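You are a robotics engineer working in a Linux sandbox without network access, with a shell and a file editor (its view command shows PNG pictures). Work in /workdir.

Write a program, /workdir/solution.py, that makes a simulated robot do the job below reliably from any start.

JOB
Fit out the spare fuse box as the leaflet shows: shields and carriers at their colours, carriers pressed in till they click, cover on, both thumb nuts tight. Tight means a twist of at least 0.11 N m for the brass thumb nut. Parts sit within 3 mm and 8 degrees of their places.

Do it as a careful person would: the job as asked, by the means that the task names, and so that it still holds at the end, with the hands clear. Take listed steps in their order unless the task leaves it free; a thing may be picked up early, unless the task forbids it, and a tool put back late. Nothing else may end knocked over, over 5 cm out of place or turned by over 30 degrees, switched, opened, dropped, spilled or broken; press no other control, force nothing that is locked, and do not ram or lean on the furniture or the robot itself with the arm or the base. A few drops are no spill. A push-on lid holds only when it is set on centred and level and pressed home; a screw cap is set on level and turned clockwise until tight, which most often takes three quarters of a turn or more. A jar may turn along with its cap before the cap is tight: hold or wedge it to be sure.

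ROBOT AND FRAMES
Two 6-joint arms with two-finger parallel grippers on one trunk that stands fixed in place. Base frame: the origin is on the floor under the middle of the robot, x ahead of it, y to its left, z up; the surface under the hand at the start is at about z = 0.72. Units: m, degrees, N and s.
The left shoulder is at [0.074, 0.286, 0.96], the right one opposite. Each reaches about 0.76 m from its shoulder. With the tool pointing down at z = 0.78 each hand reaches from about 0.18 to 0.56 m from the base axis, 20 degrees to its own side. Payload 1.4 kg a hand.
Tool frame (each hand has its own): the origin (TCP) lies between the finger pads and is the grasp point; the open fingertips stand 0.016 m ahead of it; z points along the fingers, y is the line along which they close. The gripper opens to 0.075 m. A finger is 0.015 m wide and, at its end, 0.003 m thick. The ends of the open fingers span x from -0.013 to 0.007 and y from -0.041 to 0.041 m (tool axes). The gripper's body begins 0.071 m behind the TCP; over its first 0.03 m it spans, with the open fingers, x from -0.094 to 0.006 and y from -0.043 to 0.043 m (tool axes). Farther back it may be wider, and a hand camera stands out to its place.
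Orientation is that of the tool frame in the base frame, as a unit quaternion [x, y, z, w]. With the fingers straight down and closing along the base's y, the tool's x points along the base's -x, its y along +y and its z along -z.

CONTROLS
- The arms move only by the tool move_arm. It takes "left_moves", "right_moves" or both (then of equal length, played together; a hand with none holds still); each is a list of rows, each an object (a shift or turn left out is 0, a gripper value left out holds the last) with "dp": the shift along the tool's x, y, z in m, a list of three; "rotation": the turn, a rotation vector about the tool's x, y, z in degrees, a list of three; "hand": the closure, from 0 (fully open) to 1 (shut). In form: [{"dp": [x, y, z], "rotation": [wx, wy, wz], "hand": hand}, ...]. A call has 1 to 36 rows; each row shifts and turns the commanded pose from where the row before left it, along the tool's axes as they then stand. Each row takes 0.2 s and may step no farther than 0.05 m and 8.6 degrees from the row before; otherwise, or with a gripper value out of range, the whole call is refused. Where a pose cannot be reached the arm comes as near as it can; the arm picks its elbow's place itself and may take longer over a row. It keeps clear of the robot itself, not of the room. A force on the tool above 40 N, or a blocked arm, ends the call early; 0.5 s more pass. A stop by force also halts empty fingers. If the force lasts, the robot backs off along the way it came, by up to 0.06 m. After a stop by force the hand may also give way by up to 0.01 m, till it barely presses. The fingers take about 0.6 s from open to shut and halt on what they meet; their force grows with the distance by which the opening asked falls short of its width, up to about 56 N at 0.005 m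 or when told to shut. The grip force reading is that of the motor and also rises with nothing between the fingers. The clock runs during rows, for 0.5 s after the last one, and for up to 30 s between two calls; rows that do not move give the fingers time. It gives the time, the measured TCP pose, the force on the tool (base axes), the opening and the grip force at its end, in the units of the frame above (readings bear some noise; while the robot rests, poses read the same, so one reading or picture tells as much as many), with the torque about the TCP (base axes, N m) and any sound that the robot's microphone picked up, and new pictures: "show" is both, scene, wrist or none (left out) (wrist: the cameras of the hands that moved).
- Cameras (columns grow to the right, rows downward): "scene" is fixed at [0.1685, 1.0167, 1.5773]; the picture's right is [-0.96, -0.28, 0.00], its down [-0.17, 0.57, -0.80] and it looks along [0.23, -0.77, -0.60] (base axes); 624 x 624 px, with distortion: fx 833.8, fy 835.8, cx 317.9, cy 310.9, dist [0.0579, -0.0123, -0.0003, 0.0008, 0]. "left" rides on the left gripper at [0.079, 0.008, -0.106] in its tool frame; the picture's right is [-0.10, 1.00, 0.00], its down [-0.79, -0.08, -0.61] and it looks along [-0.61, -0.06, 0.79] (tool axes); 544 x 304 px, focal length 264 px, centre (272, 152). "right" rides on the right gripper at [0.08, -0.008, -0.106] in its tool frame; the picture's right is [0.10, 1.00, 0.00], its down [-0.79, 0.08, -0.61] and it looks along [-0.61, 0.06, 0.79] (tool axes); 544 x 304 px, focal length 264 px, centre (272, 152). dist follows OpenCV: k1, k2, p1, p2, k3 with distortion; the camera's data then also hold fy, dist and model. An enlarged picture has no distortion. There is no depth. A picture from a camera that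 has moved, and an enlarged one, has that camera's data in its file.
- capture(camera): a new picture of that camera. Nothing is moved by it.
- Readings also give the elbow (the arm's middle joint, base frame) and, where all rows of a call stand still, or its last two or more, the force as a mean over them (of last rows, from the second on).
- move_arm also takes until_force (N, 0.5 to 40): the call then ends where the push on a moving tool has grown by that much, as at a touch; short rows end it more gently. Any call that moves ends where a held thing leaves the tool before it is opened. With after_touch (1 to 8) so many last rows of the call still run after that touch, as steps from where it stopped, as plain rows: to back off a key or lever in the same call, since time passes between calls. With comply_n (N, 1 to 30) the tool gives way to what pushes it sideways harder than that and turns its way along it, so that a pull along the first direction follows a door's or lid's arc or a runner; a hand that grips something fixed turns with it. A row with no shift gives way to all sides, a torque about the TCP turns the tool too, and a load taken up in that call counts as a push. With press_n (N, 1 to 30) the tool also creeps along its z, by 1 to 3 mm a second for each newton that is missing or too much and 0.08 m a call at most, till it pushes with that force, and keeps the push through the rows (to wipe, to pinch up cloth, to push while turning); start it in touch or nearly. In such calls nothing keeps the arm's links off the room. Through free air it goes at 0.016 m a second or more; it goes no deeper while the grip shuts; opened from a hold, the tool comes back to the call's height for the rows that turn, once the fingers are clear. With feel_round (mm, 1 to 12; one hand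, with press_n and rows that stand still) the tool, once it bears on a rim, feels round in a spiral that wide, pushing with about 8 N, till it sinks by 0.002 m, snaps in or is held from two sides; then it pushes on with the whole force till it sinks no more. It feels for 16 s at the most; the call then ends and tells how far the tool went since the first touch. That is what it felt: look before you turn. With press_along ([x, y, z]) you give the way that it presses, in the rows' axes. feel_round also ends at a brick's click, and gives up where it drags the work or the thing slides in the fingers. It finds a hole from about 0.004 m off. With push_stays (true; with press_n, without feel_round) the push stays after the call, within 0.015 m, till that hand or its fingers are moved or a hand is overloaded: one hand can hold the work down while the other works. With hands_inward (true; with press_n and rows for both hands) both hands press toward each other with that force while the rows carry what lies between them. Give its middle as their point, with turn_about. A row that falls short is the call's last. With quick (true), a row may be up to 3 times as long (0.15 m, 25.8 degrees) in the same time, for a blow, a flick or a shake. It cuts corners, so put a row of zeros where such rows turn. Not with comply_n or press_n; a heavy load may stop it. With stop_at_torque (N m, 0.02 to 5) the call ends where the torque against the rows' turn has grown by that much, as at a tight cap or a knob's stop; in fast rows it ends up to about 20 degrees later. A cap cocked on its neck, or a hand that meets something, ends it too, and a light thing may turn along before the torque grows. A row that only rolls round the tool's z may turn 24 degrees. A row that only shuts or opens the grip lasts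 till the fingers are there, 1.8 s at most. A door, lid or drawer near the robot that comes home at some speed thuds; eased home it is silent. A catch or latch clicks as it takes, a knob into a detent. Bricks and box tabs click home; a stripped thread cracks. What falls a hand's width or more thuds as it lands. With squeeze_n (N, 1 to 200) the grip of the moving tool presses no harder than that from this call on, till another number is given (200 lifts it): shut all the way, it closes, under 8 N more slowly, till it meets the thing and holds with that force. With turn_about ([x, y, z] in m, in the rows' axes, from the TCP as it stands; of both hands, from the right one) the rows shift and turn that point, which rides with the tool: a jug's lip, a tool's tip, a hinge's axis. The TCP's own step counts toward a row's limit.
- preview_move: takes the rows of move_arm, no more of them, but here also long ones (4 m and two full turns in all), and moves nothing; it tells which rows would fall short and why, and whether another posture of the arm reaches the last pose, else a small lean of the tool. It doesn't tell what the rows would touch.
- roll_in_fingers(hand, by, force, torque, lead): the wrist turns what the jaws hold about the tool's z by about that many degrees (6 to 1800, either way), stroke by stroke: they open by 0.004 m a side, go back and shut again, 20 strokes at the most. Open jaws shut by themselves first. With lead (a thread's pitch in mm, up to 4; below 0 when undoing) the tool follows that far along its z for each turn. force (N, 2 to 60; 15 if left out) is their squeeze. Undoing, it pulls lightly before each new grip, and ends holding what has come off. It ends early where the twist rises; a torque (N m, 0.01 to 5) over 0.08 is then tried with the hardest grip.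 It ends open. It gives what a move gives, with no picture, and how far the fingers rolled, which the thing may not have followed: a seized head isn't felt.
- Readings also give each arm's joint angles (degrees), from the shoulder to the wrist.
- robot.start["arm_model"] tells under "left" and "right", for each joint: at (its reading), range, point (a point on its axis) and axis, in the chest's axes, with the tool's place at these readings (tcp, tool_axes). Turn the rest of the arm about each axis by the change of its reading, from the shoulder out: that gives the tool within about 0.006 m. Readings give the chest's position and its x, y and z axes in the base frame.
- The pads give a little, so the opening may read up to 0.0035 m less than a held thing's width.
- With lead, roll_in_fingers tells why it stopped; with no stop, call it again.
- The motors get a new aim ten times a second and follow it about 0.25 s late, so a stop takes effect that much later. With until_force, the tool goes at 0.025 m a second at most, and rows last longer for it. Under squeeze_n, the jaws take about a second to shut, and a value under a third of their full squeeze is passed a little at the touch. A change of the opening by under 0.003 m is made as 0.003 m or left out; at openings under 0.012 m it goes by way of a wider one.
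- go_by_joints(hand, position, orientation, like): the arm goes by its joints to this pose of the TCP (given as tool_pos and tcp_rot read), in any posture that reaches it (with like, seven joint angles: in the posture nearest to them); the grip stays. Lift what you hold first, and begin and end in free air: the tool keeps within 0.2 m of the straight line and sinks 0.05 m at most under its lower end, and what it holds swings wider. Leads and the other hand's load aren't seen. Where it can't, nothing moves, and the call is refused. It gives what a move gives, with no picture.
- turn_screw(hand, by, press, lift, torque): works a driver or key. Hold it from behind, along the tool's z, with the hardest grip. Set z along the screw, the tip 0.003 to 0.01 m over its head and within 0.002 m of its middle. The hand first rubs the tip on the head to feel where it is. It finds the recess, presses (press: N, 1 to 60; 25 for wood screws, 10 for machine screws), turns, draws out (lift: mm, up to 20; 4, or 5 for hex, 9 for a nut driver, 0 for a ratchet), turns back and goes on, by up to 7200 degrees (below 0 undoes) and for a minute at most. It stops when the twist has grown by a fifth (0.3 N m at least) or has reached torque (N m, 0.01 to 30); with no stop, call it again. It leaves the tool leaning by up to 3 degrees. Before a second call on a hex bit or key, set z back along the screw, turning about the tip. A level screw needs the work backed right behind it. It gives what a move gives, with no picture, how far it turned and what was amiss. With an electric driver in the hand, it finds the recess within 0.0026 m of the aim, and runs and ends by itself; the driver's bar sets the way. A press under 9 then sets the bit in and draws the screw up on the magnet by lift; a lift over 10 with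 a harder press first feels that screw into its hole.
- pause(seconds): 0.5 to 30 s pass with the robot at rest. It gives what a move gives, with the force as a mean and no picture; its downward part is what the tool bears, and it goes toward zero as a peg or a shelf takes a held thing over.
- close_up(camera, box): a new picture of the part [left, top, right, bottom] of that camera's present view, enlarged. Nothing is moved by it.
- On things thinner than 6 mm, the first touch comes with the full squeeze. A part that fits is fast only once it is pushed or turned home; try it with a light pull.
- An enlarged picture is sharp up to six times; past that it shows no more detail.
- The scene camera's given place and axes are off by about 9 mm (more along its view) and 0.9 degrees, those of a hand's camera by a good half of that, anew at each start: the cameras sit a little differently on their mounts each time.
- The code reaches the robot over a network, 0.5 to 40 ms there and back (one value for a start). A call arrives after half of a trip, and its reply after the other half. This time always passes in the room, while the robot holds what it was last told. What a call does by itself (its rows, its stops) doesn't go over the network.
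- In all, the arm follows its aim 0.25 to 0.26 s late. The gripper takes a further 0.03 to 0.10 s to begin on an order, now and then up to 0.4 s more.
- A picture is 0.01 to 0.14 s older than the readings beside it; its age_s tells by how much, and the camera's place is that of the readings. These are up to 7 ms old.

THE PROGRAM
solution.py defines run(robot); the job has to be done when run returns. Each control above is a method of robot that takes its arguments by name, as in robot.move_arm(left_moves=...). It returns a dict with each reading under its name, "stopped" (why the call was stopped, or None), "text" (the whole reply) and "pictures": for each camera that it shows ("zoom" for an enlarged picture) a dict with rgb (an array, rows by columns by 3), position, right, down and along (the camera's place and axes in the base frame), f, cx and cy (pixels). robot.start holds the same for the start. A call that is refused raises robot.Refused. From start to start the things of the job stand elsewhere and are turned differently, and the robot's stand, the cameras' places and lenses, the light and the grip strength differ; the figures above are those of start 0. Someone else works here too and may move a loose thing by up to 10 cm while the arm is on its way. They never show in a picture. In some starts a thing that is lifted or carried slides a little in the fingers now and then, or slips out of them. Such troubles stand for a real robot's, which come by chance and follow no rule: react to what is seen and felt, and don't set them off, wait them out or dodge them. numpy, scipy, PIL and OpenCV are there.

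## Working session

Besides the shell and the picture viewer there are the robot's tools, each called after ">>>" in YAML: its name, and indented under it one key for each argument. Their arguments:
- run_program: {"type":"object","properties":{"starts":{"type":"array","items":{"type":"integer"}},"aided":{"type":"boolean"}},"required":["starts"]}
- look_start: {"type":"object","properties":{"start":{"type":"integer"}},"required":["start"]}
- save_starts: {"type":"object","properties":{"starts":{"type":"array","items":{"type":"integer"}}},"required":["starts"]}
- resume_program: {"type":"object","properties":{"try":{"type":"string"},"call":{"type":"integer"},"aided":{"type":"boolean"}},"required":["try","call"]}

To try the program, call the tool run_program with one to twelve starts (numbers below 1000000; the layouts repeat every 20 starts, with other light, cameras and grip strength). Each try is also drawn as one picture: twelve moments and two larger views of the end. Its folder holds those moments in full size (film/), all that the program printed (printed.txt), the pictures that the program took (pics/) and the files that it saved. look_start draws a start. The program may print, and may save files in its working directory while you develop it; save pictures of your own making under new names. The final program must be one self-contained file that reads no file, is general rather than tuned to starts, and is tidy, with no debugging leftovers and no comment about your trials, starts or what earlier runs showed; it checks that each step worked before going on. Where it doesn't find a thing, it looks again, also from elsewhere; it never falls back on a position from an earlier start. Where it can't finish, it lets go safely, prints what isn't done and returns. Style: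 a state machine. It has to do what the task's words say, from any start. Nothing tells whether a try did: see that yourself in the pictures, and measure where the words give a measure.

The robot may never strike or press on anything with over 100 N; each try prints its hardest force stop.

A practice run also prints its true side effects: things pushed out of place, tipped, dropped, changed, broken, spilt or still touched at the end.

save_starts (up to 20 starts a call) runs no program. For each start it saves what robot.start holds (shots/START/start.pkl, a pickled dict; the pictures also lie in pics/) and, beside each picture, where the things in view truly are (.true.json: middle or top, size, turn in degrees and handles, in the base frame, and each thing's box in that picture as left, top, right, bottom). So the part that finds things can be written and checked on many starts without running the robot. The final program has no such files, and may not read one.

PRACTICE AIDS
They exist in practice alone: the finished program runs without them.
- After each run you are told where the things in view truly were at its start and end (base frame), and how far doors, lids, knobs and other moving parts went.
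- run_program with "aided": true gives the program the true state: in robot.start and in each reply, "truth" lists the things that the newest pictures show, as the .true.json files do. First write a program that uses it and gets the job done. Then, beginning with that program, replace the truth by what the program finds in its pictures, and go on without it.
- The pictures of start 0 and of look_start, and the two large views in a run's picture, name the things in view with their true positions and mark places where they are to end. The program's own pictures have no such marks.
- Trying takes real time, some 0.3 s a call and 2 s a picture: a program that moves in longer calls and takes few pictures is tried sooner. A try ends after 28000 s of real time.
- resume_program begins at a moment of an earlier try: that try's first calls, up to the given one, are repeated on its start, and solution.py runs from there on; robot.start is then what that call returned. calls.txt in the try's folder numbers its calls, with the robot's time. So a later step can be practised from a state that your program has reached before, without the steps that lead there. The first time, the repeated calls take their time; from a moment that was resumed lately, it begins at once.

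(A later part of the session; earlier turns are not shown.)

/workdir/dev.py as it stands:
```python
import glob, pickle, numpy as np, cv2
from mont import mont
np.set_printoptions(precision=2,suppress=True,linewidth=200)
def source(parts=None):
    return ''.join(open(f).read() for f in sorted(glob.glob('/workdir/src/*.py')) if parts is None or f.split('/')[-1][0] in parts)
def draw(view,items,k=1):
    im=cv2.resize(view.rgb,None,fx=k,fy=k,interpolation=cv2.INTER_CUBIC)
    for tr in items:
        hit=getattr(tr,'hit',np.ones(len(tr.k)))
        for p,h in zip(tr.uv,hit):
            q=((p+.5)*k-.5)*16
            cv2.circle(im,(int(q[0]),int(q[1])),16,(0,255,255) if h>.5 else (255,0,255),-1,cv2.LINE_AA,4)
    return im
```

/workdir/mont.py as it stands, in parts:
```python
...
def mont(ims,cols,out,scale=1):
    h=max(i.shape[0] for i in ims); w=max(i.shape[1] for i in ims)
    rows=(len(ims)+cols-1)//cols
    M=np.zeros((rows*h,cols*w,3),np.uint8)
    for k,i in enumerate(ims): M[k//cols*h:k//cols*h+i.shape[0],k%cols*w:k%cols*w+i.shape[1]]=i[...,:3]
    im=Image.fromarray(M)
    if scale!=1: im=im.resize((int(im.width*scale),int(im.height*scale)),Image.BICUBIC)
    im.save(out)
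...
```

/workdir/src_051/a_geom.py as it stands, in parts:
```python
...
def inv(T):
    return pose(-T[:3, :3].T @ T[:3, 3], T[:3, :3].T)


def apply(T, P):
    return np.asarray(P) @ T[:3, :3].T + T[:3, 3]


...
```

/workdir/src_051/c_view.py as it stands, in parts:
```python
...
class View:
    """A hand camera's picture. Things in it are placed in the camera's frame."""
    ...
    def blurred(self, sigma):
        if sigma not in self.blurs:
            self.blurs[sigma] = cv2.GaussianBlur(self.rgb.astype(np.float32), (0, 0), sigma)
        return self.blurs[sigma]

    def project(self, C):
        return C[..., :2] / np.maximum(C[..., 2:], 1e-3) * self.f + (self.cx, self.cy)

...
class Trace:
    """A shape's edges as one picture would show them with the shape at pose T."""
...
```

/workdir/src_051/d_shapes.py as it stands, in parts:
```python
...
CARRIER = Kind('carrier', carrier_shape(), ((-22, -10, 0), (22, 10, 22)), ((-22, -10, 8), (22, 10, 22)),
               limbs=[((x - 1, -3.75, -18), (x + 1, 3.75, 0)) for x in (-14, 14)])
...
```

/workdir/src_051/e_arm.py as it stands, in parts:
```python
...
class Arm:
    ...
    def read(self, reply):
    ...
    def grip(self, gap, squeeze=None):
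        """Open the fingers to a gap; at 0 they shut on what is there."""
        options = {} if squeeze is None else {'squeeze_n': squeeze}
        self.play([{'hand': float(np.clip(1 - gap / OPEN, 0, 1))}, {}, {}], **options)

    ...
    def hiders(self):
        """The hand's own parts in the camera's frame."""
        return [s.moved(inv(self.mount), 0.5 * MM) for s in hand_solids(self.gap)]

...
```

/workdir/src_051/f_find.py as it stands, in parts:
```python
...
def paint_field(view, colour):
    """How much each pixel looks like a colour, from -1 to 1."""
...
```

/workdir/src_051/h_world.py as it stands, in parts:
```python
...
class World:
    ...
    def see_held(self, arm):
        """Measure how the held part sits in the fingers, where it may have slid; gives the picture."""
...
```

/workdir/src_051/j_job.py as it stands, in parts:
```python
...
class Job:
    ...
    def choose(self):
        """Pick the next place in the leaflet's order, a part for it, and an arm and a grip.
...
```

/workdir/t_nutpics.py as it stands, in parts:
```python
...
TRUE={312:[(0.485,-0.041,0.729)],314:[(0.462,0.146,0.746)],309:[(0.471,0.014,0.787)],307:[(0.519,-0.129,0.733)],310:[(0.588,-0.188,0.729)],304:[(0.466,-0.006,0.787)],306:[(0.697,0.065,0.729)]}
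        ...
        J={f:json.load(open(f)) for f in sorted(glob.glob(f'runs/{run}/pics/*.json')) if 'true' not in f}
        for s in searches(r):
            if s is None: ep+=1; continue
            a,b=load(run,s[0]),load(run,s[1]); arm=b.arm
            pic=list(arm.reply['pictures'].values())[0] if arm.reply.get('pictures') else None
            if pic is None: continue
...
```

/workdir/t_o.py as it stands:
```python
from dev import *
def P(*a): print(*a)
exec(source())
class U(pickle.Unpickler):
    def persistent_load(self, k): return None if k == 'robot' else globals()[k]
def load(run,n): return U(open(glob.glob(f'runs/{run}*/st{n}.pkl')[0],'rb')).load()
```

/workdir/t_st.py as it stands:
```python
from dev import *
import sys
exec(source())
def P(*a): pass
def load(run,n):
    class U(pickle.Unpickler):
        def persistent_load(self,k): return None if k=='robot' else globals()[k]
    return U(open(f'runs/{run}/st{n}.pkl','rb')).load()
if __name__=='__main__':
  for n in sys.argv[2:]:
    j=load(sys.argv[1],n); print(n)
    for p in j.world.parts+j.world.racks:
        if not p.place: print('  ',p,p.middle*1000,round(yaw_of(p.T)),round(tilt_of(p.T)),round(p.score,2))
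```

View /workdir/v/a.png

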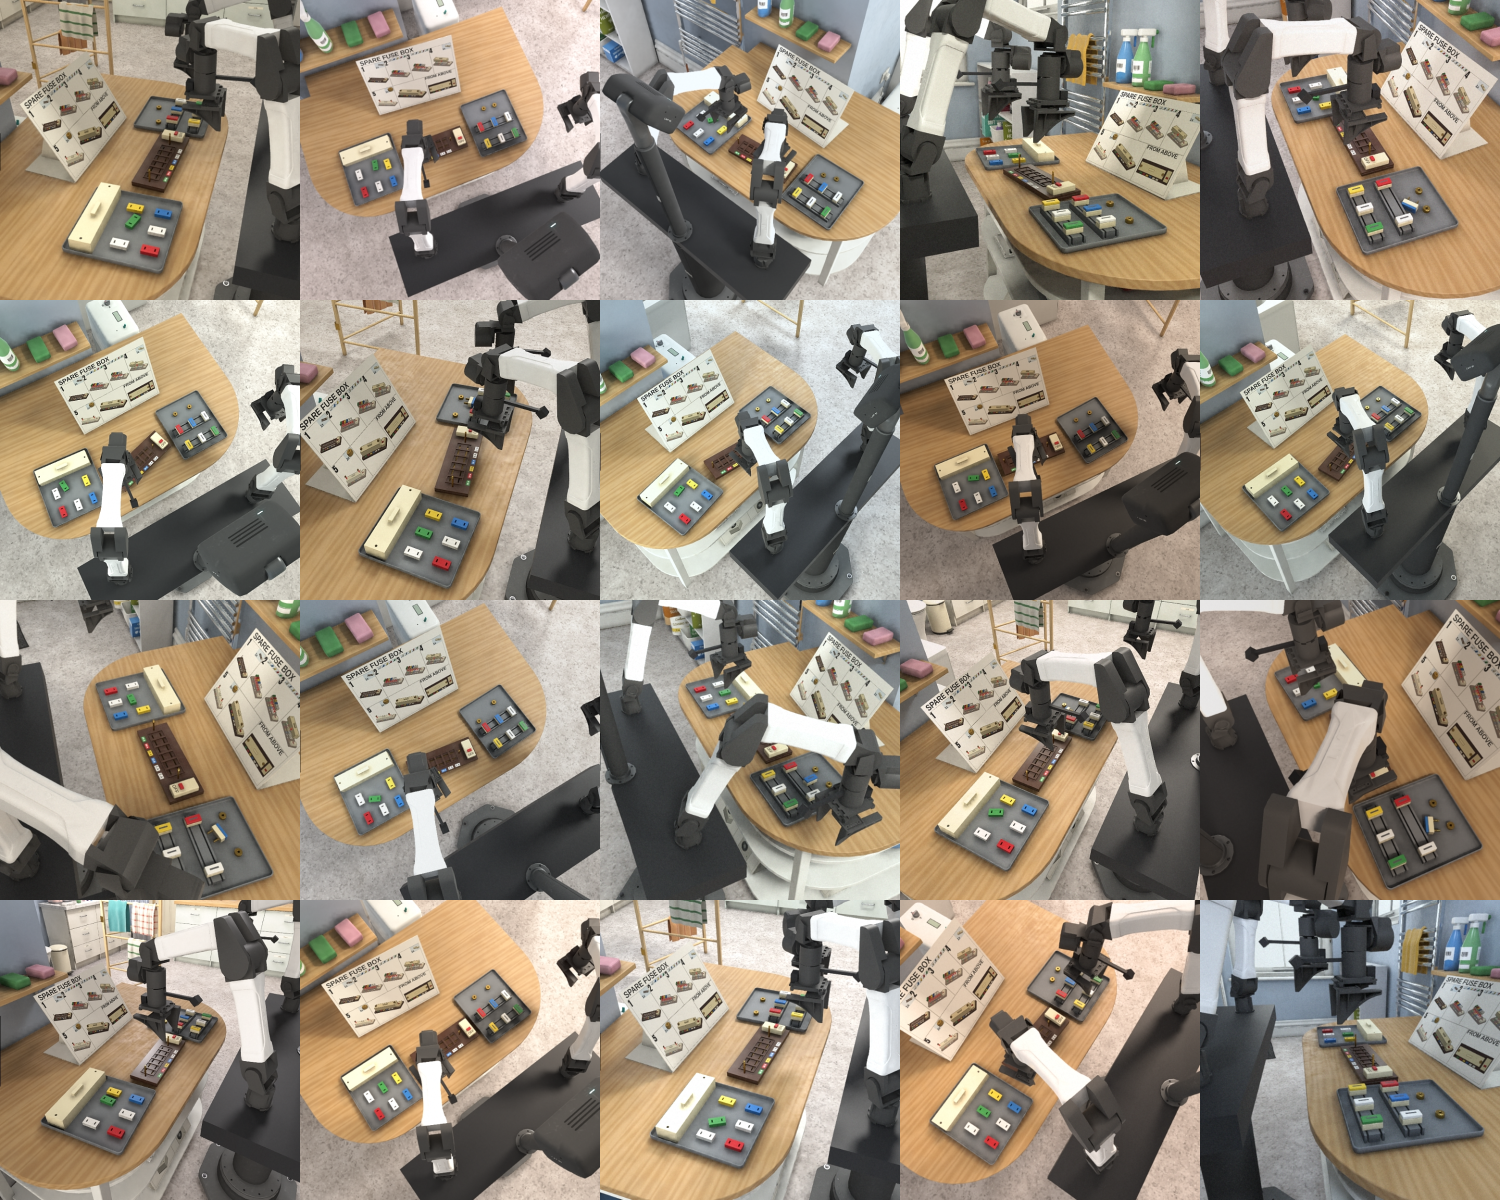

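```bash
cd /workdir && python3 - <<'E'
s=open('t_nutpics.py').read()
i=s.index("        J={f:"); j=s.index("        for s in searches")
s=s[:i]+'''        F=sorted(glob.glob(f'runs/{run}/pics/*.png'),key=lambda f:int(os.path.basename(f).split('_')[0]))
        C=[int(l.split()[0]) for l in open(f'runs/{run}/calls.txt') if 'capture' in l or 'close_up' in l]
        F=dict(zip(C[::-1],F[::-1]))
'''+s[j:]
i=s.index("            pic=list("); j=s.index("            lead=")
s=s[:i]+'''            f=F[min(c for c in C if c>s[0])]; assert arm.side in f,f
            pic=dict(json.load(open(f[:-3]+'json')),rgb=cv2.imread(f)[...,::-1])
'''+s[j:]
open('t_nutpics.py','w').write(s)
E
python3 t_nutpics.py && python3 - <<'E'
from t_nutpics import *
ims=[]
for r,ep in ((312,3),(314,2),(309,2),(307,2),(310,2),(306,1)):
    D=[x for x in pickle.load(open(f'nut{r}.pkl','rb')) if x['ep']==ep][:3]
    for x in D:
        v=View(dict(x['pic'],rgb=cv2.imdecode(x['pic']['rgb'],1))); im=v.rgb.copy()
        u=v.project(apply(inv(x['camera']),TRUE[r][0])); cv2.circle(im,tuple(u.astype(int).tolist()),26,(255,0,255),1); ims.append(im)
mont(ims,3,'v/b.png')
E
```

```text
312 [(2, 1), (3, 16)]
314 [(1, 1), (2, 24)]
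309 [(2, 22)]
307 [(2, 110)]
310 [(2, 195)]
304 [(1, 46), (2, 149)]
306 [(1, 198)]
313 [(1, 1), (2, 1)]
301 [(1, 2)]
308 [(1, 15)]
311 [(1, 11)]
```

View /workdir/v/b.png

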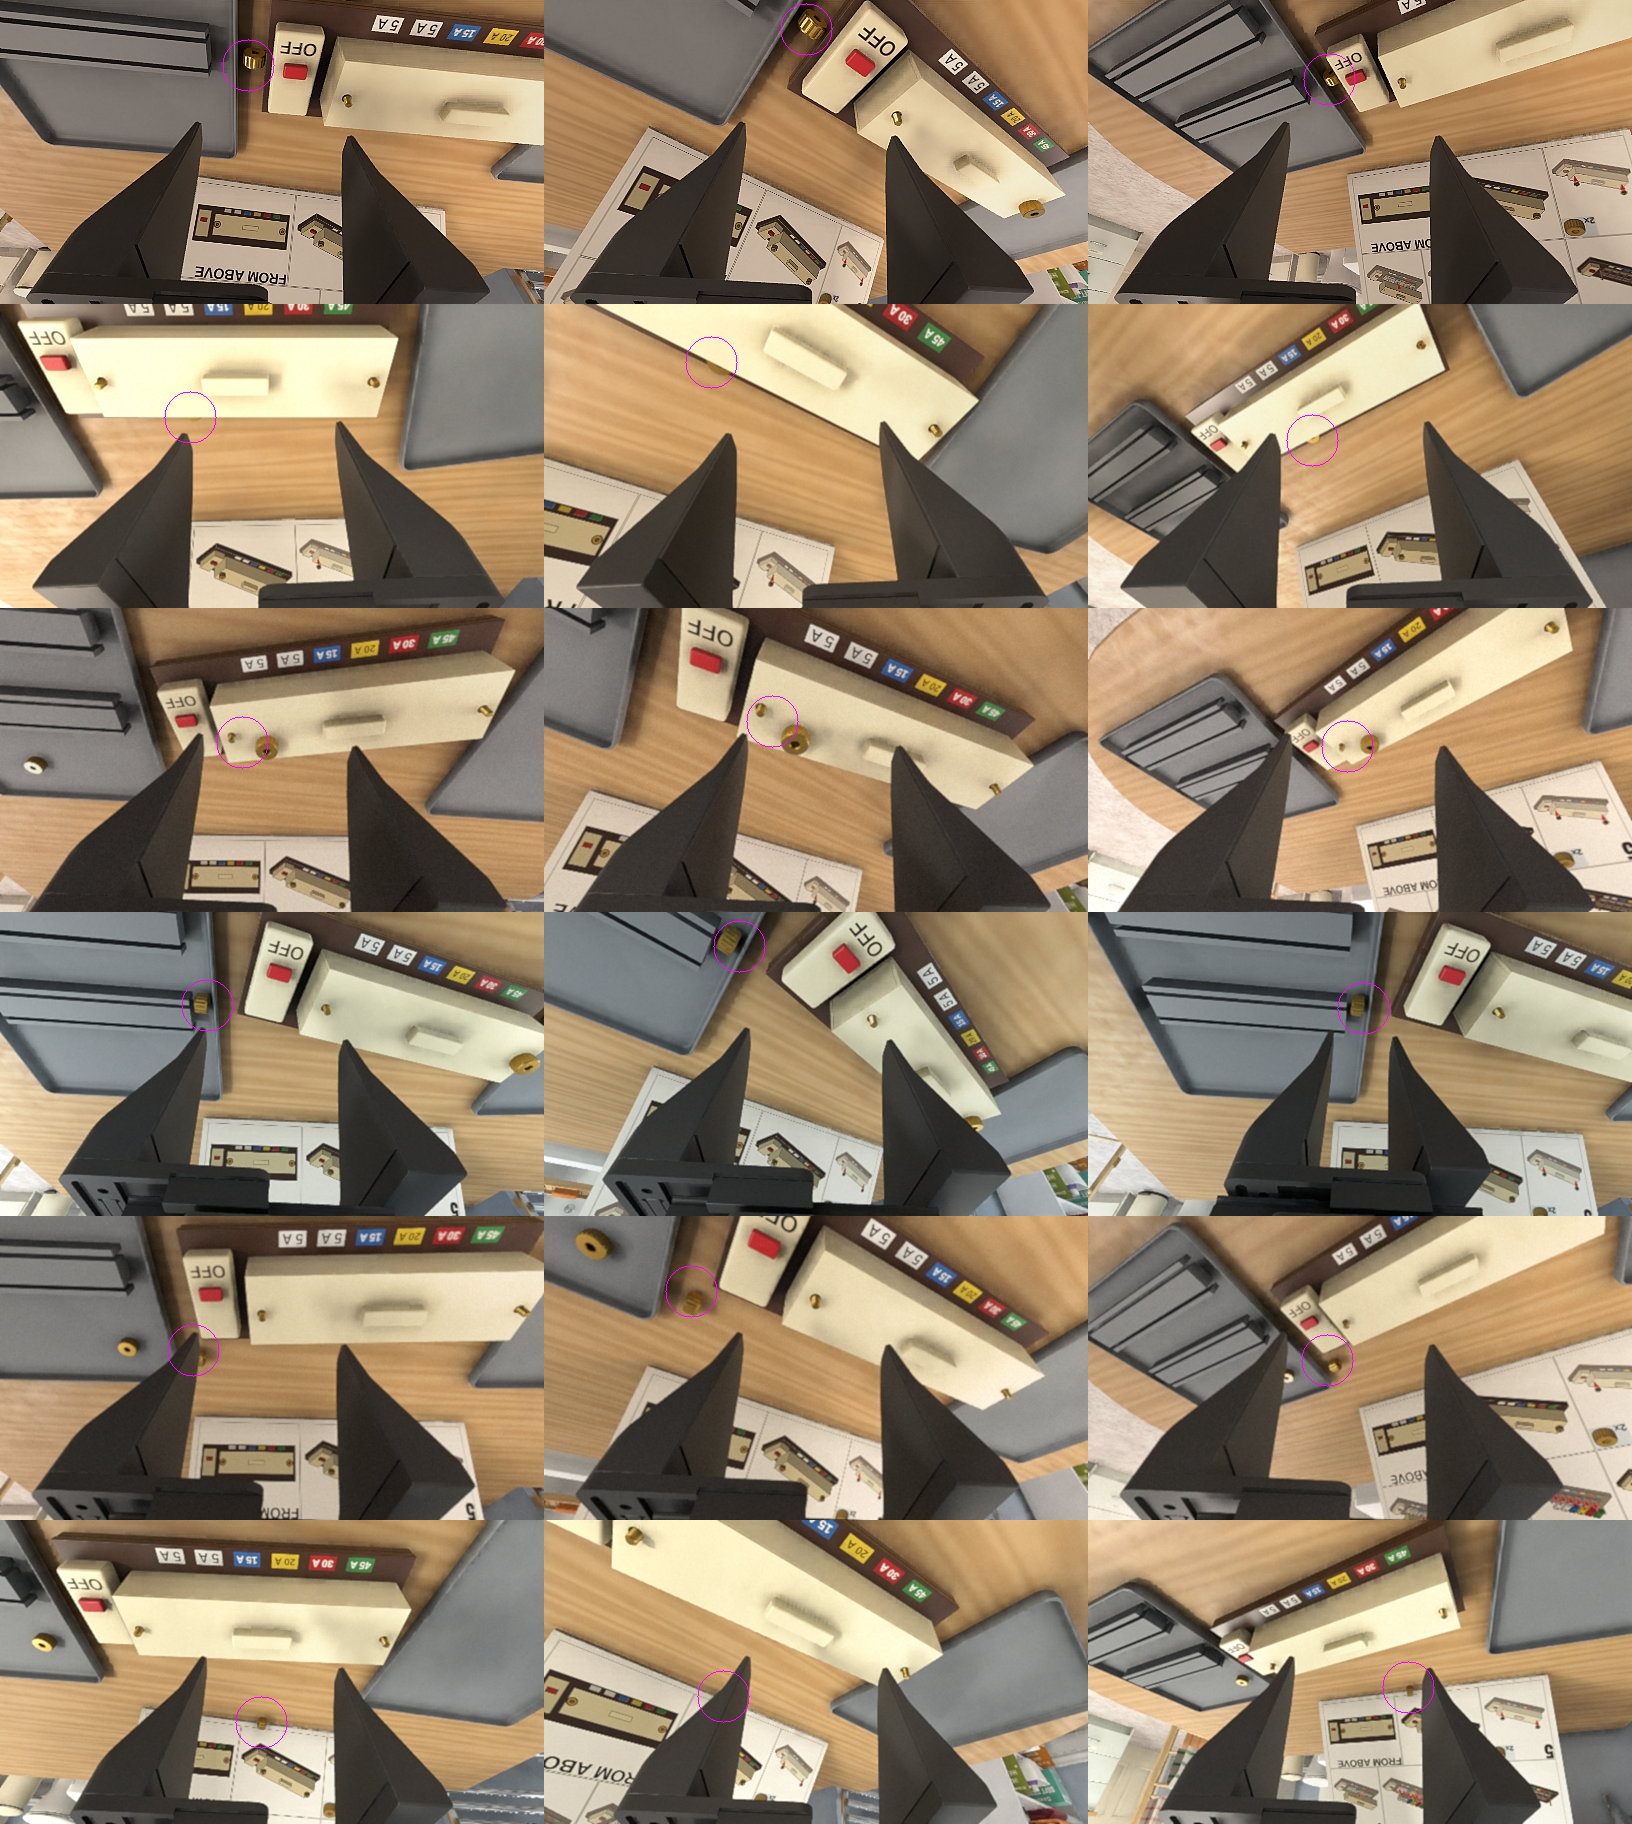

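```bash
cd /workdir && python3 - <<'E'
from t_nutpics import *
ims=[]
for r,ep,k in ((312,3,0),(312,2,0),(310,2,1),(310,2,2),(309,2,0),(313,2,0),(301,1,1),(306,1,0)):
    x=[x for x in pickle.load(open(f'nut{r}.pkl','rb')) if x['ep']==ep][k]
    v=View(dict(x['pic'],rgb=cv2.imdecode(x['pic']['rgb'],1))); rgb=v.blurred(0.8)
    r,g,b=np.moveaxis(rgb+1,-1,0)
    s=np.clip((g-b)/(g+12),0,1)
    around=cv2.medianBlur(np.uint8(s*255),61)/255
    f=np.clip(np.min([(s-around-0.08)/0.08,(s-0.3)/0.1,(g/r-0.58)/0.05,(1-g/r)/0.05],0),-1,1)
    ims+= [v.rgb[:200],np.dstack([np.uint8(127+127*f)]*3)[:200],np.dstack([np.uint8(127+127*paint_field(v,'brass'))]*3)[:200]]
mont(ims,3,'v/b.png')
E
for r in 308 311; do grep -e hunt -e '== brass' -e '!!' -e 'see brass' runs/051_start$r/log.txt | grep -A3 hunt | tail -16; done
```

```text
   hunt brass nut 0.29 0.86 35 [438.15 173.66 746.23] [0.01 1.   0.07]
   hunt brass nut 0.04 0.82 24 [ 515.69 -150.73  751.03] [-0.1   0.08  0.99]
   hunt brass nut 0.47 0.72 48 [ 529.34 -155.29  749.52] [-0.    0.47  0.88]
   hunt brass nut 0.47 0.72 33 [434.78 166.76 740.63] [-0.04  0.83  0.56]
   hunt brass nut -1.33 0.78 83 [ 541.21 -145.37  734.  ] [0.01 0.01 1.  ]
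   hunt brass nut 0.30 0.78 48 [ 515.11 -165.78  750.19] [0.   0.71 0.71]
   hunt brass nut -1.38 0.80 83 [ 539.49 -150.65  731.53] [-0.1   0.03  0.99]
   hunt brass nut 0.12 0.87 34 [422.6  164.97 764.49] [-0.02  0.84  0.54]
   hunt brass nut 0.28 0.82 67 [ 538.22 -127.45  744.25] [-0.02  0.02  1.  ]
   hunt brass nut -0.64 0.67 83 [520.71 184.84 749.85] [-0.16  0.05  0.99]
   hunt brass nut -0.09 0.54 21 [631.74 472.17 747.51] [-0.    1.    0.04]
   hunt brass nut 0.24 0.86 34 [430.2  176.91 752.27] [0.01 0.86 0.5 ]
   hunt brass nut 0.68 0.83 81 [486.49 227.74 790.1 ] [ 0.09 -0.05  1.  ]
   see brass nut 0.79 [-0.14 -0.27 -0.46 -0.4   2.48 -2.59]
== brass nut -> brass nut left 0.6 0 10 0
   see brass nut 0.78 [-0.78 -3.38 -1.28  1.44  0.27 -1.85]
   hunt brass nut 0.50 0.77 58 [528.23 230.99 769.02] [-0.    0.55  0.84]
   see brass nut 0.77 [-1.26 -0.37 -0.69 -1.5   0.88  0.  ]
   hunt brass nut 0.56 0.85 34 [457.39 135.31 743.73] [0.01 0.98 0.22]
   see brass nut 0.83 [-3.93 -6.84 -0.54  1.26 -1.19  0.01]
   hunt brass nut -0.01 0.85 19 [ 577.6  -241.05  769.06] [-0.02  0.62  0.79]
   hunt brass nut 0.04 0.76 43 [ 624.58 -251.44  748.59] [-0.16 -0.13  0.98]
   hunt brass nut 0.17 0.64 35 [452.98 130.25 741.08] [-0.03  0.87  0.48]
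   hunt brass nut -0.45 0.82 84 [ 631.77 -241.33  740.59] [-0.06 -0.01  1.  ]
   hunt brass nut 0.05 0.86 12 [ 317.87 -222.34  734.7 ] [-0.06  0.21  0.98]
   hunt brass nut 0.44 0.82 48 [ 618.34 -259.6   753.72] [0.   0.55 0.84]
   see brass nut 0.66 [ 0.17 -0.36  2.65  0.    0.15  0.01]
   hunt brass nut 0.15 0.86 22 [457.45 133.63 742.11] [-0.    0.73  0.68]
   hunt brass nut 0.54 0.82 83 [515.23 219.46 790.22] [0.   0.01 1.  ]
   see brass nut 0.80 [ 5.09 -4.3   3.45  1.17 -1.28 -0.72]
== brass nut -> brass nut left 0.6 90 10 0
   see brass nut 0.81 [-4.05 -2.14  0.68  1.43  0.56 -0.94]
```

View /workdir/v/b.png

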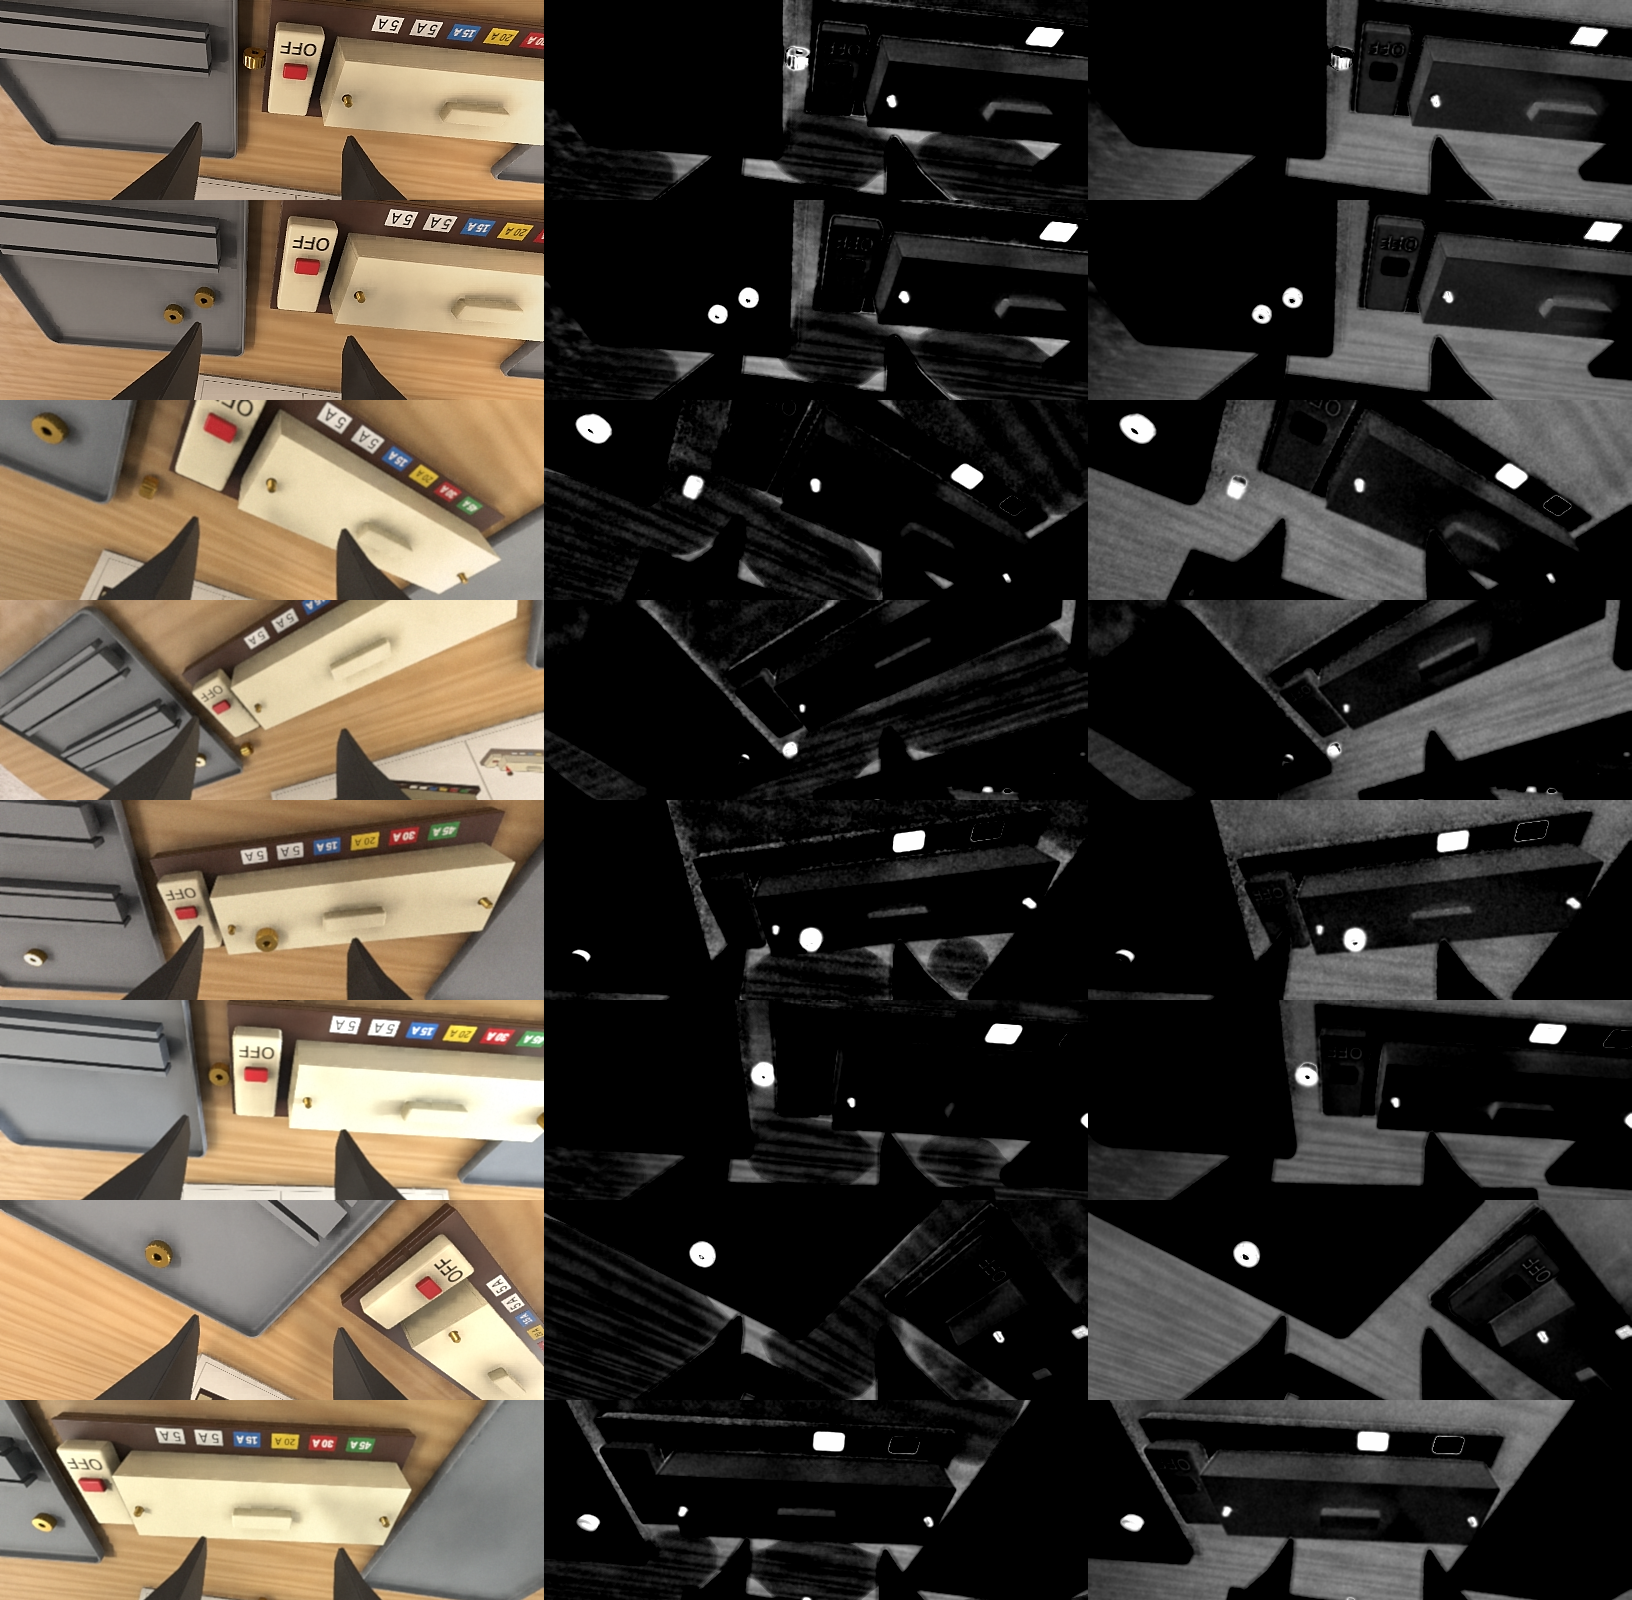

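```bash
cd /workdir && python3 - <<'E'
import json,glob
for n in range(20):
    tr={t['name']:t for f in glob.glob(f'shots/{n}/pics/*.true.json') for t in json.load(open(f))['things']}
    l=tr.get('fuse box leaflet'); b=tr['six-way fuse base']
    print(n,b['centre'],b['yaw'],l and (l['centre'],l['size'],l['yaw']), [ (k,t['size']) for k,t in tr.items() if 'tray' in k] if n==0 else '')
E
for r in 310 304; do f=runs/051_start$r/log.txt; awk -v f=$f '/> rack/{printf "\n%s %s: ", substr(f,6,13), $0} /^  rack /{printf "(%.1f %.1f %.1f) ", $2, $3, $5} /!!.*rack/{printf " FAIL"}' $f; done;for r in 313 314 306; do f=runs/051_start$r/log.txt; awk -v f=$f '/> rack/{printf "\n%s %s: ", substr(f,6,13), $0} /^  rack /{printf "(%.1f %.1f %.1f) ", $2, $3, $5} /!!.*rack/{printf " FAIL"}' $f; done; echo; grep -c '!! short' runs/051*/log.txt | tr '\n' ' '
```

```text
0 [0.458, -0.039, 0.755] -93.0 None []
1 [0.477, 0.122, 0.755] -90.0 None 
2 [0.456, 0.014, 0.755] -85.0 None 
3 [0.448, 0.018, 0.755] -79.0 None 
4 [0.448, -0.03, 0.755] -90.0 None 
5 [0.447, 0.013, 0.755] -74.0 None 
6 [0.467, 0.015, 0.755] -84.0 None 
7 [0.499, 0.064, 0.755] -101.0 None 
8 [0.489, 0.129, 0.755] -93.0 None 
9 [0.446, 0.061, 0.755] -78.0 None 
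10 [0.49, -0.031, 0.755] -87.0 None 
11 [0.505, 0.074, 0.755] -98.0 None 
12 [0.479, 0.119, 0.755] -88.0 None 
13 [0.482, 0.12, 0.755] -88.0 None 
14 [0.422, 0.177, 0.755] -96.0 None 
15 [0.449, 0.123, 0.755] -86.0 None 
16 [0.469, 0.002, 0.755] -91.0 None 
17 [0.47, 0.007, 0.755] -95.0 None 
18 [0.458, 0.058, 0.755] -94.0 None 
19 [0.473, 0.006, 0.755] -87.0 None 

051_start310/ == blue carrier -> rack right 5.0 90 42 -10: (-3.9 22.2 0.0) (-0.4 4.8 0.0) (-1.9 5.2 0.0) (7.2 2.4 0.0) (-2.7 1.0 0.0) (6.5 -2.6 0.0) (-3.3 3.1 -2.6) (6.3 2.5 -2.6) (-3.0 2.6 -0.1) (5.1 1.1 -0.1) (-0.9 6.3 0.0) (-3.2 0.6 0.0) (7.6 -3.2 0.0) (-4.5 2.4 -3.2) (6.6 3.6 -3.2) (-2.4 0.9 0.0)  FAIL
051_start310/ == blue carrier --> rack 0.6421259414381049: (-4.3 20.3 0.0) (-0.7 6.1 0.0) (-1.4 5.2 0.0) (4.8 0.7 0.0) (-5.1 5.3 0.0) (1.0 -1.2 0.0) (0.8 -16.4 0.0) 
051_start304/ == blue carrier -> rack right 5.6 90 42 10: (-4.8 21.7 0.0) (-0.5 5.2 0.0) (-2.1 4.6 0.0) (1.5 -2.3 0.0) (-4.3 4.0 -2.3) (1.7 0.2 -2.3) (-3.6 3.7 -2.0) (1.8 0.6 -2.0) (-2.9 4.4 -1.4) (1.9 -0.2 -1.4) (-3.1 3.4 -1.6) (1.9 1.2 -1.6) (-2.7 4.1 -0.4) (2.1 0.4 -0.4) (-2.6 4.7 -0.0) (1.9 -1.5 -0.0)  FAIL
051_start304/ == blue carrier --> rack 1.5523783982292003: (-0.5 24.3 0.0) (-1.0 4.2 0.0) (-1.7 4.2 0.0) (0.8 -5.7 0.0) (1.1 -18.0 0.0) 
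051_start313/ == blue carrier -> rack right 5.0 90 42 -10: (1.4 22.7 0.0) (-0.2 5.0 0.0) (-2.8 4.9 0.0) (0.5 -3.2 0.0) (0.4 -16.1 0.0) 
051_start314/ == blue carrier -> rack right 6.3 90 20 -30: (-4.8 21.7 0.0) (-2.0 5.1 0.0) (4.6 -0.2 0.0) (-2.7 3.9 -0.2) (0.6 -3.0 -0.2) (0.4 -11.6 -0.2) 
051_start306/ == blue carrier -> rack right 5.9 90 20 -30: (-1.8 25.6 0.0) (-2.4 4.9 0.0) (0.6 -5.6 0.0) (0.6 -12.7 0.0) 
runs/051_start301/log.txt:0 runs/051_start304/log.txt:0 runs/051_start306/log.txt:0 runs/051_start307/log.txt:0 runs/051_start308/log.txt:1 runs/051_start309/log.txt:0 runs/051_start310/log.txt:0 runs/051_start311/log.txt:0 runs/051_start312/log.txt:0 runs/051_start313/log.txt:0 runs/051_start314/log.txt:0 runs/051_start315/log.txt:0 
```

```bash
cd /workdir && grep -A3 -B6 '!! short' runs/051_start308/log.txt | cut -c1-220; grep -A75 -m1 '> rack' runs/051_start310/log.txt | cut -c1-90; ls -la runs/051*/log.pkl; cat t_held.py | head -50
```

```text
   off [1.69 0.46 0.22] nut at [ 0.16 -1.64  2.22]
  stroke 9 100 -100 [0.02 0.05 0.05 0.03 0.07 0.02 0.06 0.02]
   base 0.83 1 113 [ 0.26 -0.03  0.02 -0.07 -0.    0.22]
   see brass nut 0.75 [-0.04 -0.16 -0.52 -0.11  0.1  -0.11]
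   off [ 0.72  1.37 -0.5 ] nut at [ 0.04 -1.75  1.7 ]
  stroke 10 100 -100 [0.01 0.04 0.03 0.04 0.14 0.19 0.26 0.3 ]
!! short time: 1263.2
left_tool_pos: [0.4891, 0.2616, 0.8008]
left_tcp_rot: [0.255, 0.964, -0.013, 0.067]
left_wrist_force: [0.1, 0.4, -0.1]
== blue carrier -> rack right 5.0 90 42 -10
# pick 552.6
   see blue carrier 0.78 [ 1.81  0.25  1.14  2.31  1.83 -0.34]
   off [ 2.87  2.42 47.52]
   see blue carrier 0.80 [-0.53  0.22  0.13  0.01  0.87 -0.26]
   off [ 2.39  0.54 22.63]
   see blue carrier 0.83 [ 0.3   0.36  1.22 -0.32 -0.9   0.39]
   off [3.57 0.29 0.87]
   gap 0.0432 0.044 50.8
   held 0.79 [-0.22 -0.85  1.25 -1.2  -0.36  0.07] 0
# fit 568.2
   held 0.79 [ 0.07  0.74 -0.49  1.53 -0.1  -0.28] 0
   rack 0.76 204 [ 1.22 -0.    0.65 -0.44  0.06  0.34]
  rack -3.943128381812444 22.168420762087255 16.642868703997838 0
   held 0.79 [ 0.94  2.97 -4.27  4.66  0.07  0.01] 0
   rack 0.72 203 [ 0.18 -0.   -0.58  0.1   0.17 -0.03]
  rack -0.37676969563512674 4.766333424066516 16.642868703997838 0
   held 0.79 [ 0.05  0.01  0.09  0.1  -0.23 -0.04] 0
   rack 0.63 242 [ 0.53  0.94  0.65 -0.13  0.04  0.04]
  rack -1.9236359647689782 5.246380396768814 16.642868703997838 0
   held 0.80 [-0.79 -2.59  4.33 -4.72 -0.48 -0.19] 12
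   rack 0.59 212 [-0.94  0.42 -0.09  0.24  0.49  0.04]
  rack 7.22399860624385 2.3628282148824042 16.642868703997838 0
   held 0.78 [ 0.83  2.94 -4.15  4.69  0.27  0.13] 0
   rack 0.66 227 [-0.31 -1.38 -0.24  0.14  0.09 -0.31]
  rack -2.6929860281212483 0.9907637115330187 16.642868703997838 0.0
   held 0.78 [ 0.01  0.01  0.08  0.07 -0.16 -0.02] 0
   rack 0.55 211 [ 0.43 -0.71  0.31 -0.21  0.34  0.28]
  rack 6.508522564062867 -2.593887037840366 16.642868703997838 0.0
   held 0.78 [ 0.1   0.   -0.12 -0.07 -0.14  0.02] 0
   rack 0.72 263 [ 0.64  4.17  0.46  0.14  0.01 -0.26]
  rack -3.321362357181949 3.123294435717648 16.642868703997838 -2.593887037840366
   held 0.81 [-0.91 -2.63  4.51 -4.76 -0.11 -0.04] 4
   rack 0.65 219 [-0.23  2.8  -0.37 -0.02  0.31  0.41]
  rack 6.296112726013902 2.4773604015217203 16.642868703997838 -2.593887037840366
   held 0.78 [ 0.81  2.97 -4.14  4.77  0.23  0.03] 0
   rack 0.72 201 [-0.96 -0.   -0.25  0.16  0.16 -0.47]
  rack -2.9951580673123543 2.6295532323780435 16.642868703997838 -0.11652663631864568
   held 0.80 [-0.79 -2.63  4.39 -4.77 -0.32 -0.13] 8
   rack 0.65 199 [ 0.59 -0.36  0.47 -0.03  0.21  0.45]
  rack 5.093857057759727 1.127174194143491 16.642868703997838 -0.11652663631864568
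   held 0.80 [ 0.23  2.53 -1.44  5.53 -0.26  0.08] 0
   rack 0.65 230 [-0.26 -0.05 -0.3  -0.21 -0.12 -0.46]
  rack -0.9204793529432441 6.260617545769661 16.642868703997838 0.0
   held 0.78 [ 0.62  0.19 -2.81 -0.74  0.32  0.01] 0
   rack 0.70 247 [ 0.9   0.01  0.72 -0.17 -0.11  0.33]
  rack -3.2418124681940967 0.614383047042831 16.642868703997838 0.0
   held 0.78 [ 0.1   0.   -0.23 -0.11 -0.08 -0.02] 0
   rack 0.65 216 [-0.17  0.34 -0.1   0.08  0.15  0.18]
  rack 7.5750713934873515 -3.158419626495268 16.642868703997838 0.0
   held 0.79 [ 0.04  0.03 -0.1   0.03 -0.13  0.  ] 0
   rack 0.71 221 [ 0.24 -2.45  0.41 -0.22 -0.27 -0.48]
  rack -4.528909384522935 2.442903408950349 16.642868703997838 -3.158419626495268
   held 0.80 [-0.98 -2.72  4.91 -4.73 -0.   -0.08] 8
   rack 0.55 194 [-0.55  0.43 -0.52 -0.01  0.14  0.44]
  rack 6.588345105206056 3.5546876039532216 16.642868703997838 -3.158419626495268
   held 0.79 [ 0.83  3.06 -4.4   4.77  0.23  0.1 ] 0
   rack 0.69 230 [-0.75 -0.27 -0.59  0.18 -0.07 -0.44]
  rack -2.383586321098606 0.8998782800329688 16.642868703997838 0.0
!! the blue carrier does not go into the rack
# recover 636.6
# replan 639.7
== blue carrier --> rack 0.6421259414381049
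# fit 639.7
   held 0.79 [ 0.05  0.02 -0.13  0.01 -0.05  0.02] 0
   rack 0.75 266 [1.52 0.04 0.07 0.48 0.   0.07]
  rack -4.25837974709641 20.28350838603325 16.645644257702397 0
   held 0.79 [ 0.01 -0.02  0.03 -0.01 -0.09 -0.02] 0
   rack 0.74 254 [-0.1   1.5  -0.25 -0.39 -0.08  0.28]
  rack -0.6558940328367968 6.108444431473525 16.645644257702397 0
   held 0.78 [ 0.02 -0.02 -0.08 -0.06 -0.02  0.01] 0
   rack 0.75 251 [-0.28 -0.12  1.07 -0.14 -0.17 -0.18]
  rack -1.3842751143524699 5.204383972831135 16.645644257702397 0
   held 0.82 [-0.85 -2.65  4.56 -4.73 -0.23 -0.22] 8
   rack 0.64 202 [-0.37  0.9  -0.    0.17  0.18  0.24]
  rack 4.838639852849545 0.6747328457023666 16.645644257702397 0
-rw-r--r-- 1 agent agent 192631273 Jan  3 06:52 runs/051_start301/log.pkl
-rw-r--r-- 1 agent agent 271076425 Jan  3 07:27 runs/051_start304/log.pkl
-rw-r--r-- 1 agent agent 253204851 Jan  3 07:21 runs/051_start306/log.pkl
-rw-r--r-- 1 agent agent 217954221 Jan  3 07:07 runs/051_start307/log.pkl
-rw-r--r-- 1 agent agent 190149772 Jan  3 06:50 runs/051_start308/log.pkl
-rw-r--r-- 1 agent agent 268098226 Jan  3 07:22 runs/051_start310/log.pkl
-rw-r--r-- 1 agent agent 221425865 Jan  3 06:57 runs/051_start311/log.pkl
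-rw-r--r-- 1 agent agent 220930995 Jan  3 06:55 runs/051_start313/log.pkl
-rw-r--r-- 1 agent agent 160361385 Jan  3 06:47 runs/051_start315/log.pkl
from t_o import *
import sys
def replay(run,call,i0,i1,hid,rack=False,pics=()):
    job=load(run,call); L=pickle.load(open(f'runs/{run}/log.pkl','rb')); w=job.world
    import io,contextlib
    with contextlib.redirect_stdout(io.StringIO()): job.choose()
    plan=job.plan; arm=plan.arm; arm.held=plan.part; arm.in_hand=inv(plan.grip.T)@inv(plan.spin); ims=[]
    for i in range(i0,i1):
        l=L[i]
        if not l['zoom']: continue
        arm.q,arm.gap=l['q'],l['gap']; v=View(l['pic']); arm.look=lambda *a,**k: v
        print(i,end=' ')
        try: w.see_held(arm)
        except Setback as e: print('   !!',e)
        if rack and not L[i+1]['zoom']:
            r=w.rack_at(plan.part.T[:3,3]*(1,1,0)+(0,0,.735)) 
            if r:
                v0=View(L[i+1]['pic']); w.see_rack(arm,r,[v0,v]); print('      x,z',(apply(inv(r.T)@arm.tool@arm.in_hand,(0,0,-.018))*1000).round(1))
                if i in pics:
                    ims.append(draw(v,[Trace(v,RACK.shape,inv(arm.camera)@r.T,w.hiders(arm,r)),Trace(v,CARRIER.shape,inv(arm.mount)@arm.in_hand,arm.hiders())],1))
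    if ims: mont(ims,2,'v/a.png')
if __name__=='__main__':
    replay('048_start212',489,242,264,1)
    replay('048_start208',464,231,259,1)
    replay('048_start212',489,264,276,1,True,(264,266,268,270))
```

```bash
cd /workdir && grep -B1 -m1 '> rack' runs/051_start310/log.txt; cat > t_h3.py <<'E'
from t_st import *
def P(*a): print(*a)
import t_st; t_st.P=P
def first_look(run,call):
    return sum(1 for l in open(f'runs/{run}/calls.txt') if ('capture' in l or 'close_up' in l) and int(l.split()[0])<=call)
def setup(run):
    L=open(f'runs/{run}/log.txt').read().split('@ call ')[1:]
    call=[int(a.split()[0]) for a in L if '-> rack' in a and '  rack ' in a][0]
    job=load(run,call); job.choose(); i=first_look(run,call)
    return job,pickle.load(open(f'runs/{run}/log.pkl','rb'))[i:i+50]
if __name__=='__main__':
    for r in (310,304,313,306):
        job,L=setup(f'051_start{r}'); 
        plan=job.plan; arm=plan.arm; arm.held=plan.part; arm.in_hand=inv(plan.grip.T)@inv(plan.spin); w=job.world; 
        if r==310: ims=[]
        n=0
        for l in L[3:14]:
            if not l['zoom'] or l['gap']>0.046: continue
            arm.q,arm.gap=l['q'],l['gap']; v=View(l['pic']); arm.look=lambda *a,**k: v
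            w.see_held(arm); n+=1
            if n in ((2,3,5) if r==310 else (3,)):
                u=v.project(apply(inv(arm.mount)@arm.in_hand,CARRIER.middle)).astype(int)
                ims.append(draw(v,[Trace(v,CARRIER.shape,inv(arm.mount)@arm.in_hand,arm.hiders())],2)[max(0,2*u[1]-250):2*u[1]+250,max(0,2*u[0]-300):2*u[0]+300])
    mont(ims,3,'v/a.png')
E
python3 t_h3.py
```

```text
@ call 355
== blue carrier -> rack right 5.0 90 42 -10
== blue carrier -> rack right 5.0 90 42 -10
   held 0.79 [ 0.04  0.03  4.68 -0.88 -0.01  0.22] 0
   held 0.79 [-0.01  0.77 -0.46  1.64  0.18 -0.16] 0
   held 0.79 [ 0.86  2.97 -4.24  4.67  0.2   0.04] 0
   held 0.78 [ 0.02  0.01  0.18  0.15 -0.23 -0.04] 0
   held 0.80 [-0.8  -2.6   4.37 -4.75 -0.26 -0.11] 8
   held 0.78 [ 0.81  2.95 -4.22  4.67  0.3   0.1 ] 0
== blue carrier -> rack right 5.6 90 42 10
   held 0.81 [-0.6  -2.1  -5.47 -5.13 -0.43  0.32] 0
   held 0.81 [ 1.23  0.18  2.24 -0.79  0.29  0.06] 0
   held 0.78 [ 0.18 -0.01  0.11 -0.09 -0.42  0.06] 0
   held 0.77 [ 0.1   0.    0.01 -0.   -0.32  0.04] 0
   held 0.78 [ 0.16 -0.01  0.   -0.02 -0.51  0.1 ] 0
   held 0.82 [-0.09  2.94  6.25  4.64 -0.33  0.12] 7
== blue carrier -> rack right 5.0 90 42 -10
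   held 0.81 [0.07 0.41 5.61 1.77 0.   0.15] 0
   held 0.82 [ 0.11  0.22 -0.88 -0.14 -0.21  0.06] 0
   held 0.82 [ 0.02  0.01 -0.07 -0.01 -0.08  0.01] 0
   held 0.81 [ 0.04 -0.01  0.06  0.04 -0.08 -0.  ] 0
   held 0.81 [-0.   -0.02  0.02 -0.05 -0.01 -0.03] 0
   held 0.82 [ 0.01 -0.04 -0.03 -0.14 -0.04 -0.01] 0
== blue carrier -> rack right 5.9 90 20 -30
   held 0.77 [ 0.49  2.2   0.02  3.56 -0.22 -0.05] 0
   held 0.83 [-0.27 -1.07  1.92 -0.17 -0.43 -0.25] 0
   held 0.82 [ 0.07  0.   -0.02 -0.02 -0.24 -0.15] 0
   held 0.80 [-0.14 -0.02 -0.04 -0.13  0.44  0.21] 0
   held 0.80 [-0.01  0.02  0.01  0.12  0.03 -0.01] 0
   held 0.55 [-0.41  2.25  0.47  7.13 -0.04 -0.35] 0Traceback (most recent call last):
  File "/workdir/t_h3.py", line 20, in <module>
    w.see_held(arm); n+=1
    ~~~~~~~~~~^^^^^
  File "<string>", line 1595, in see_held
t_st.Setback: the blue carrier is not seen in the fingers
```

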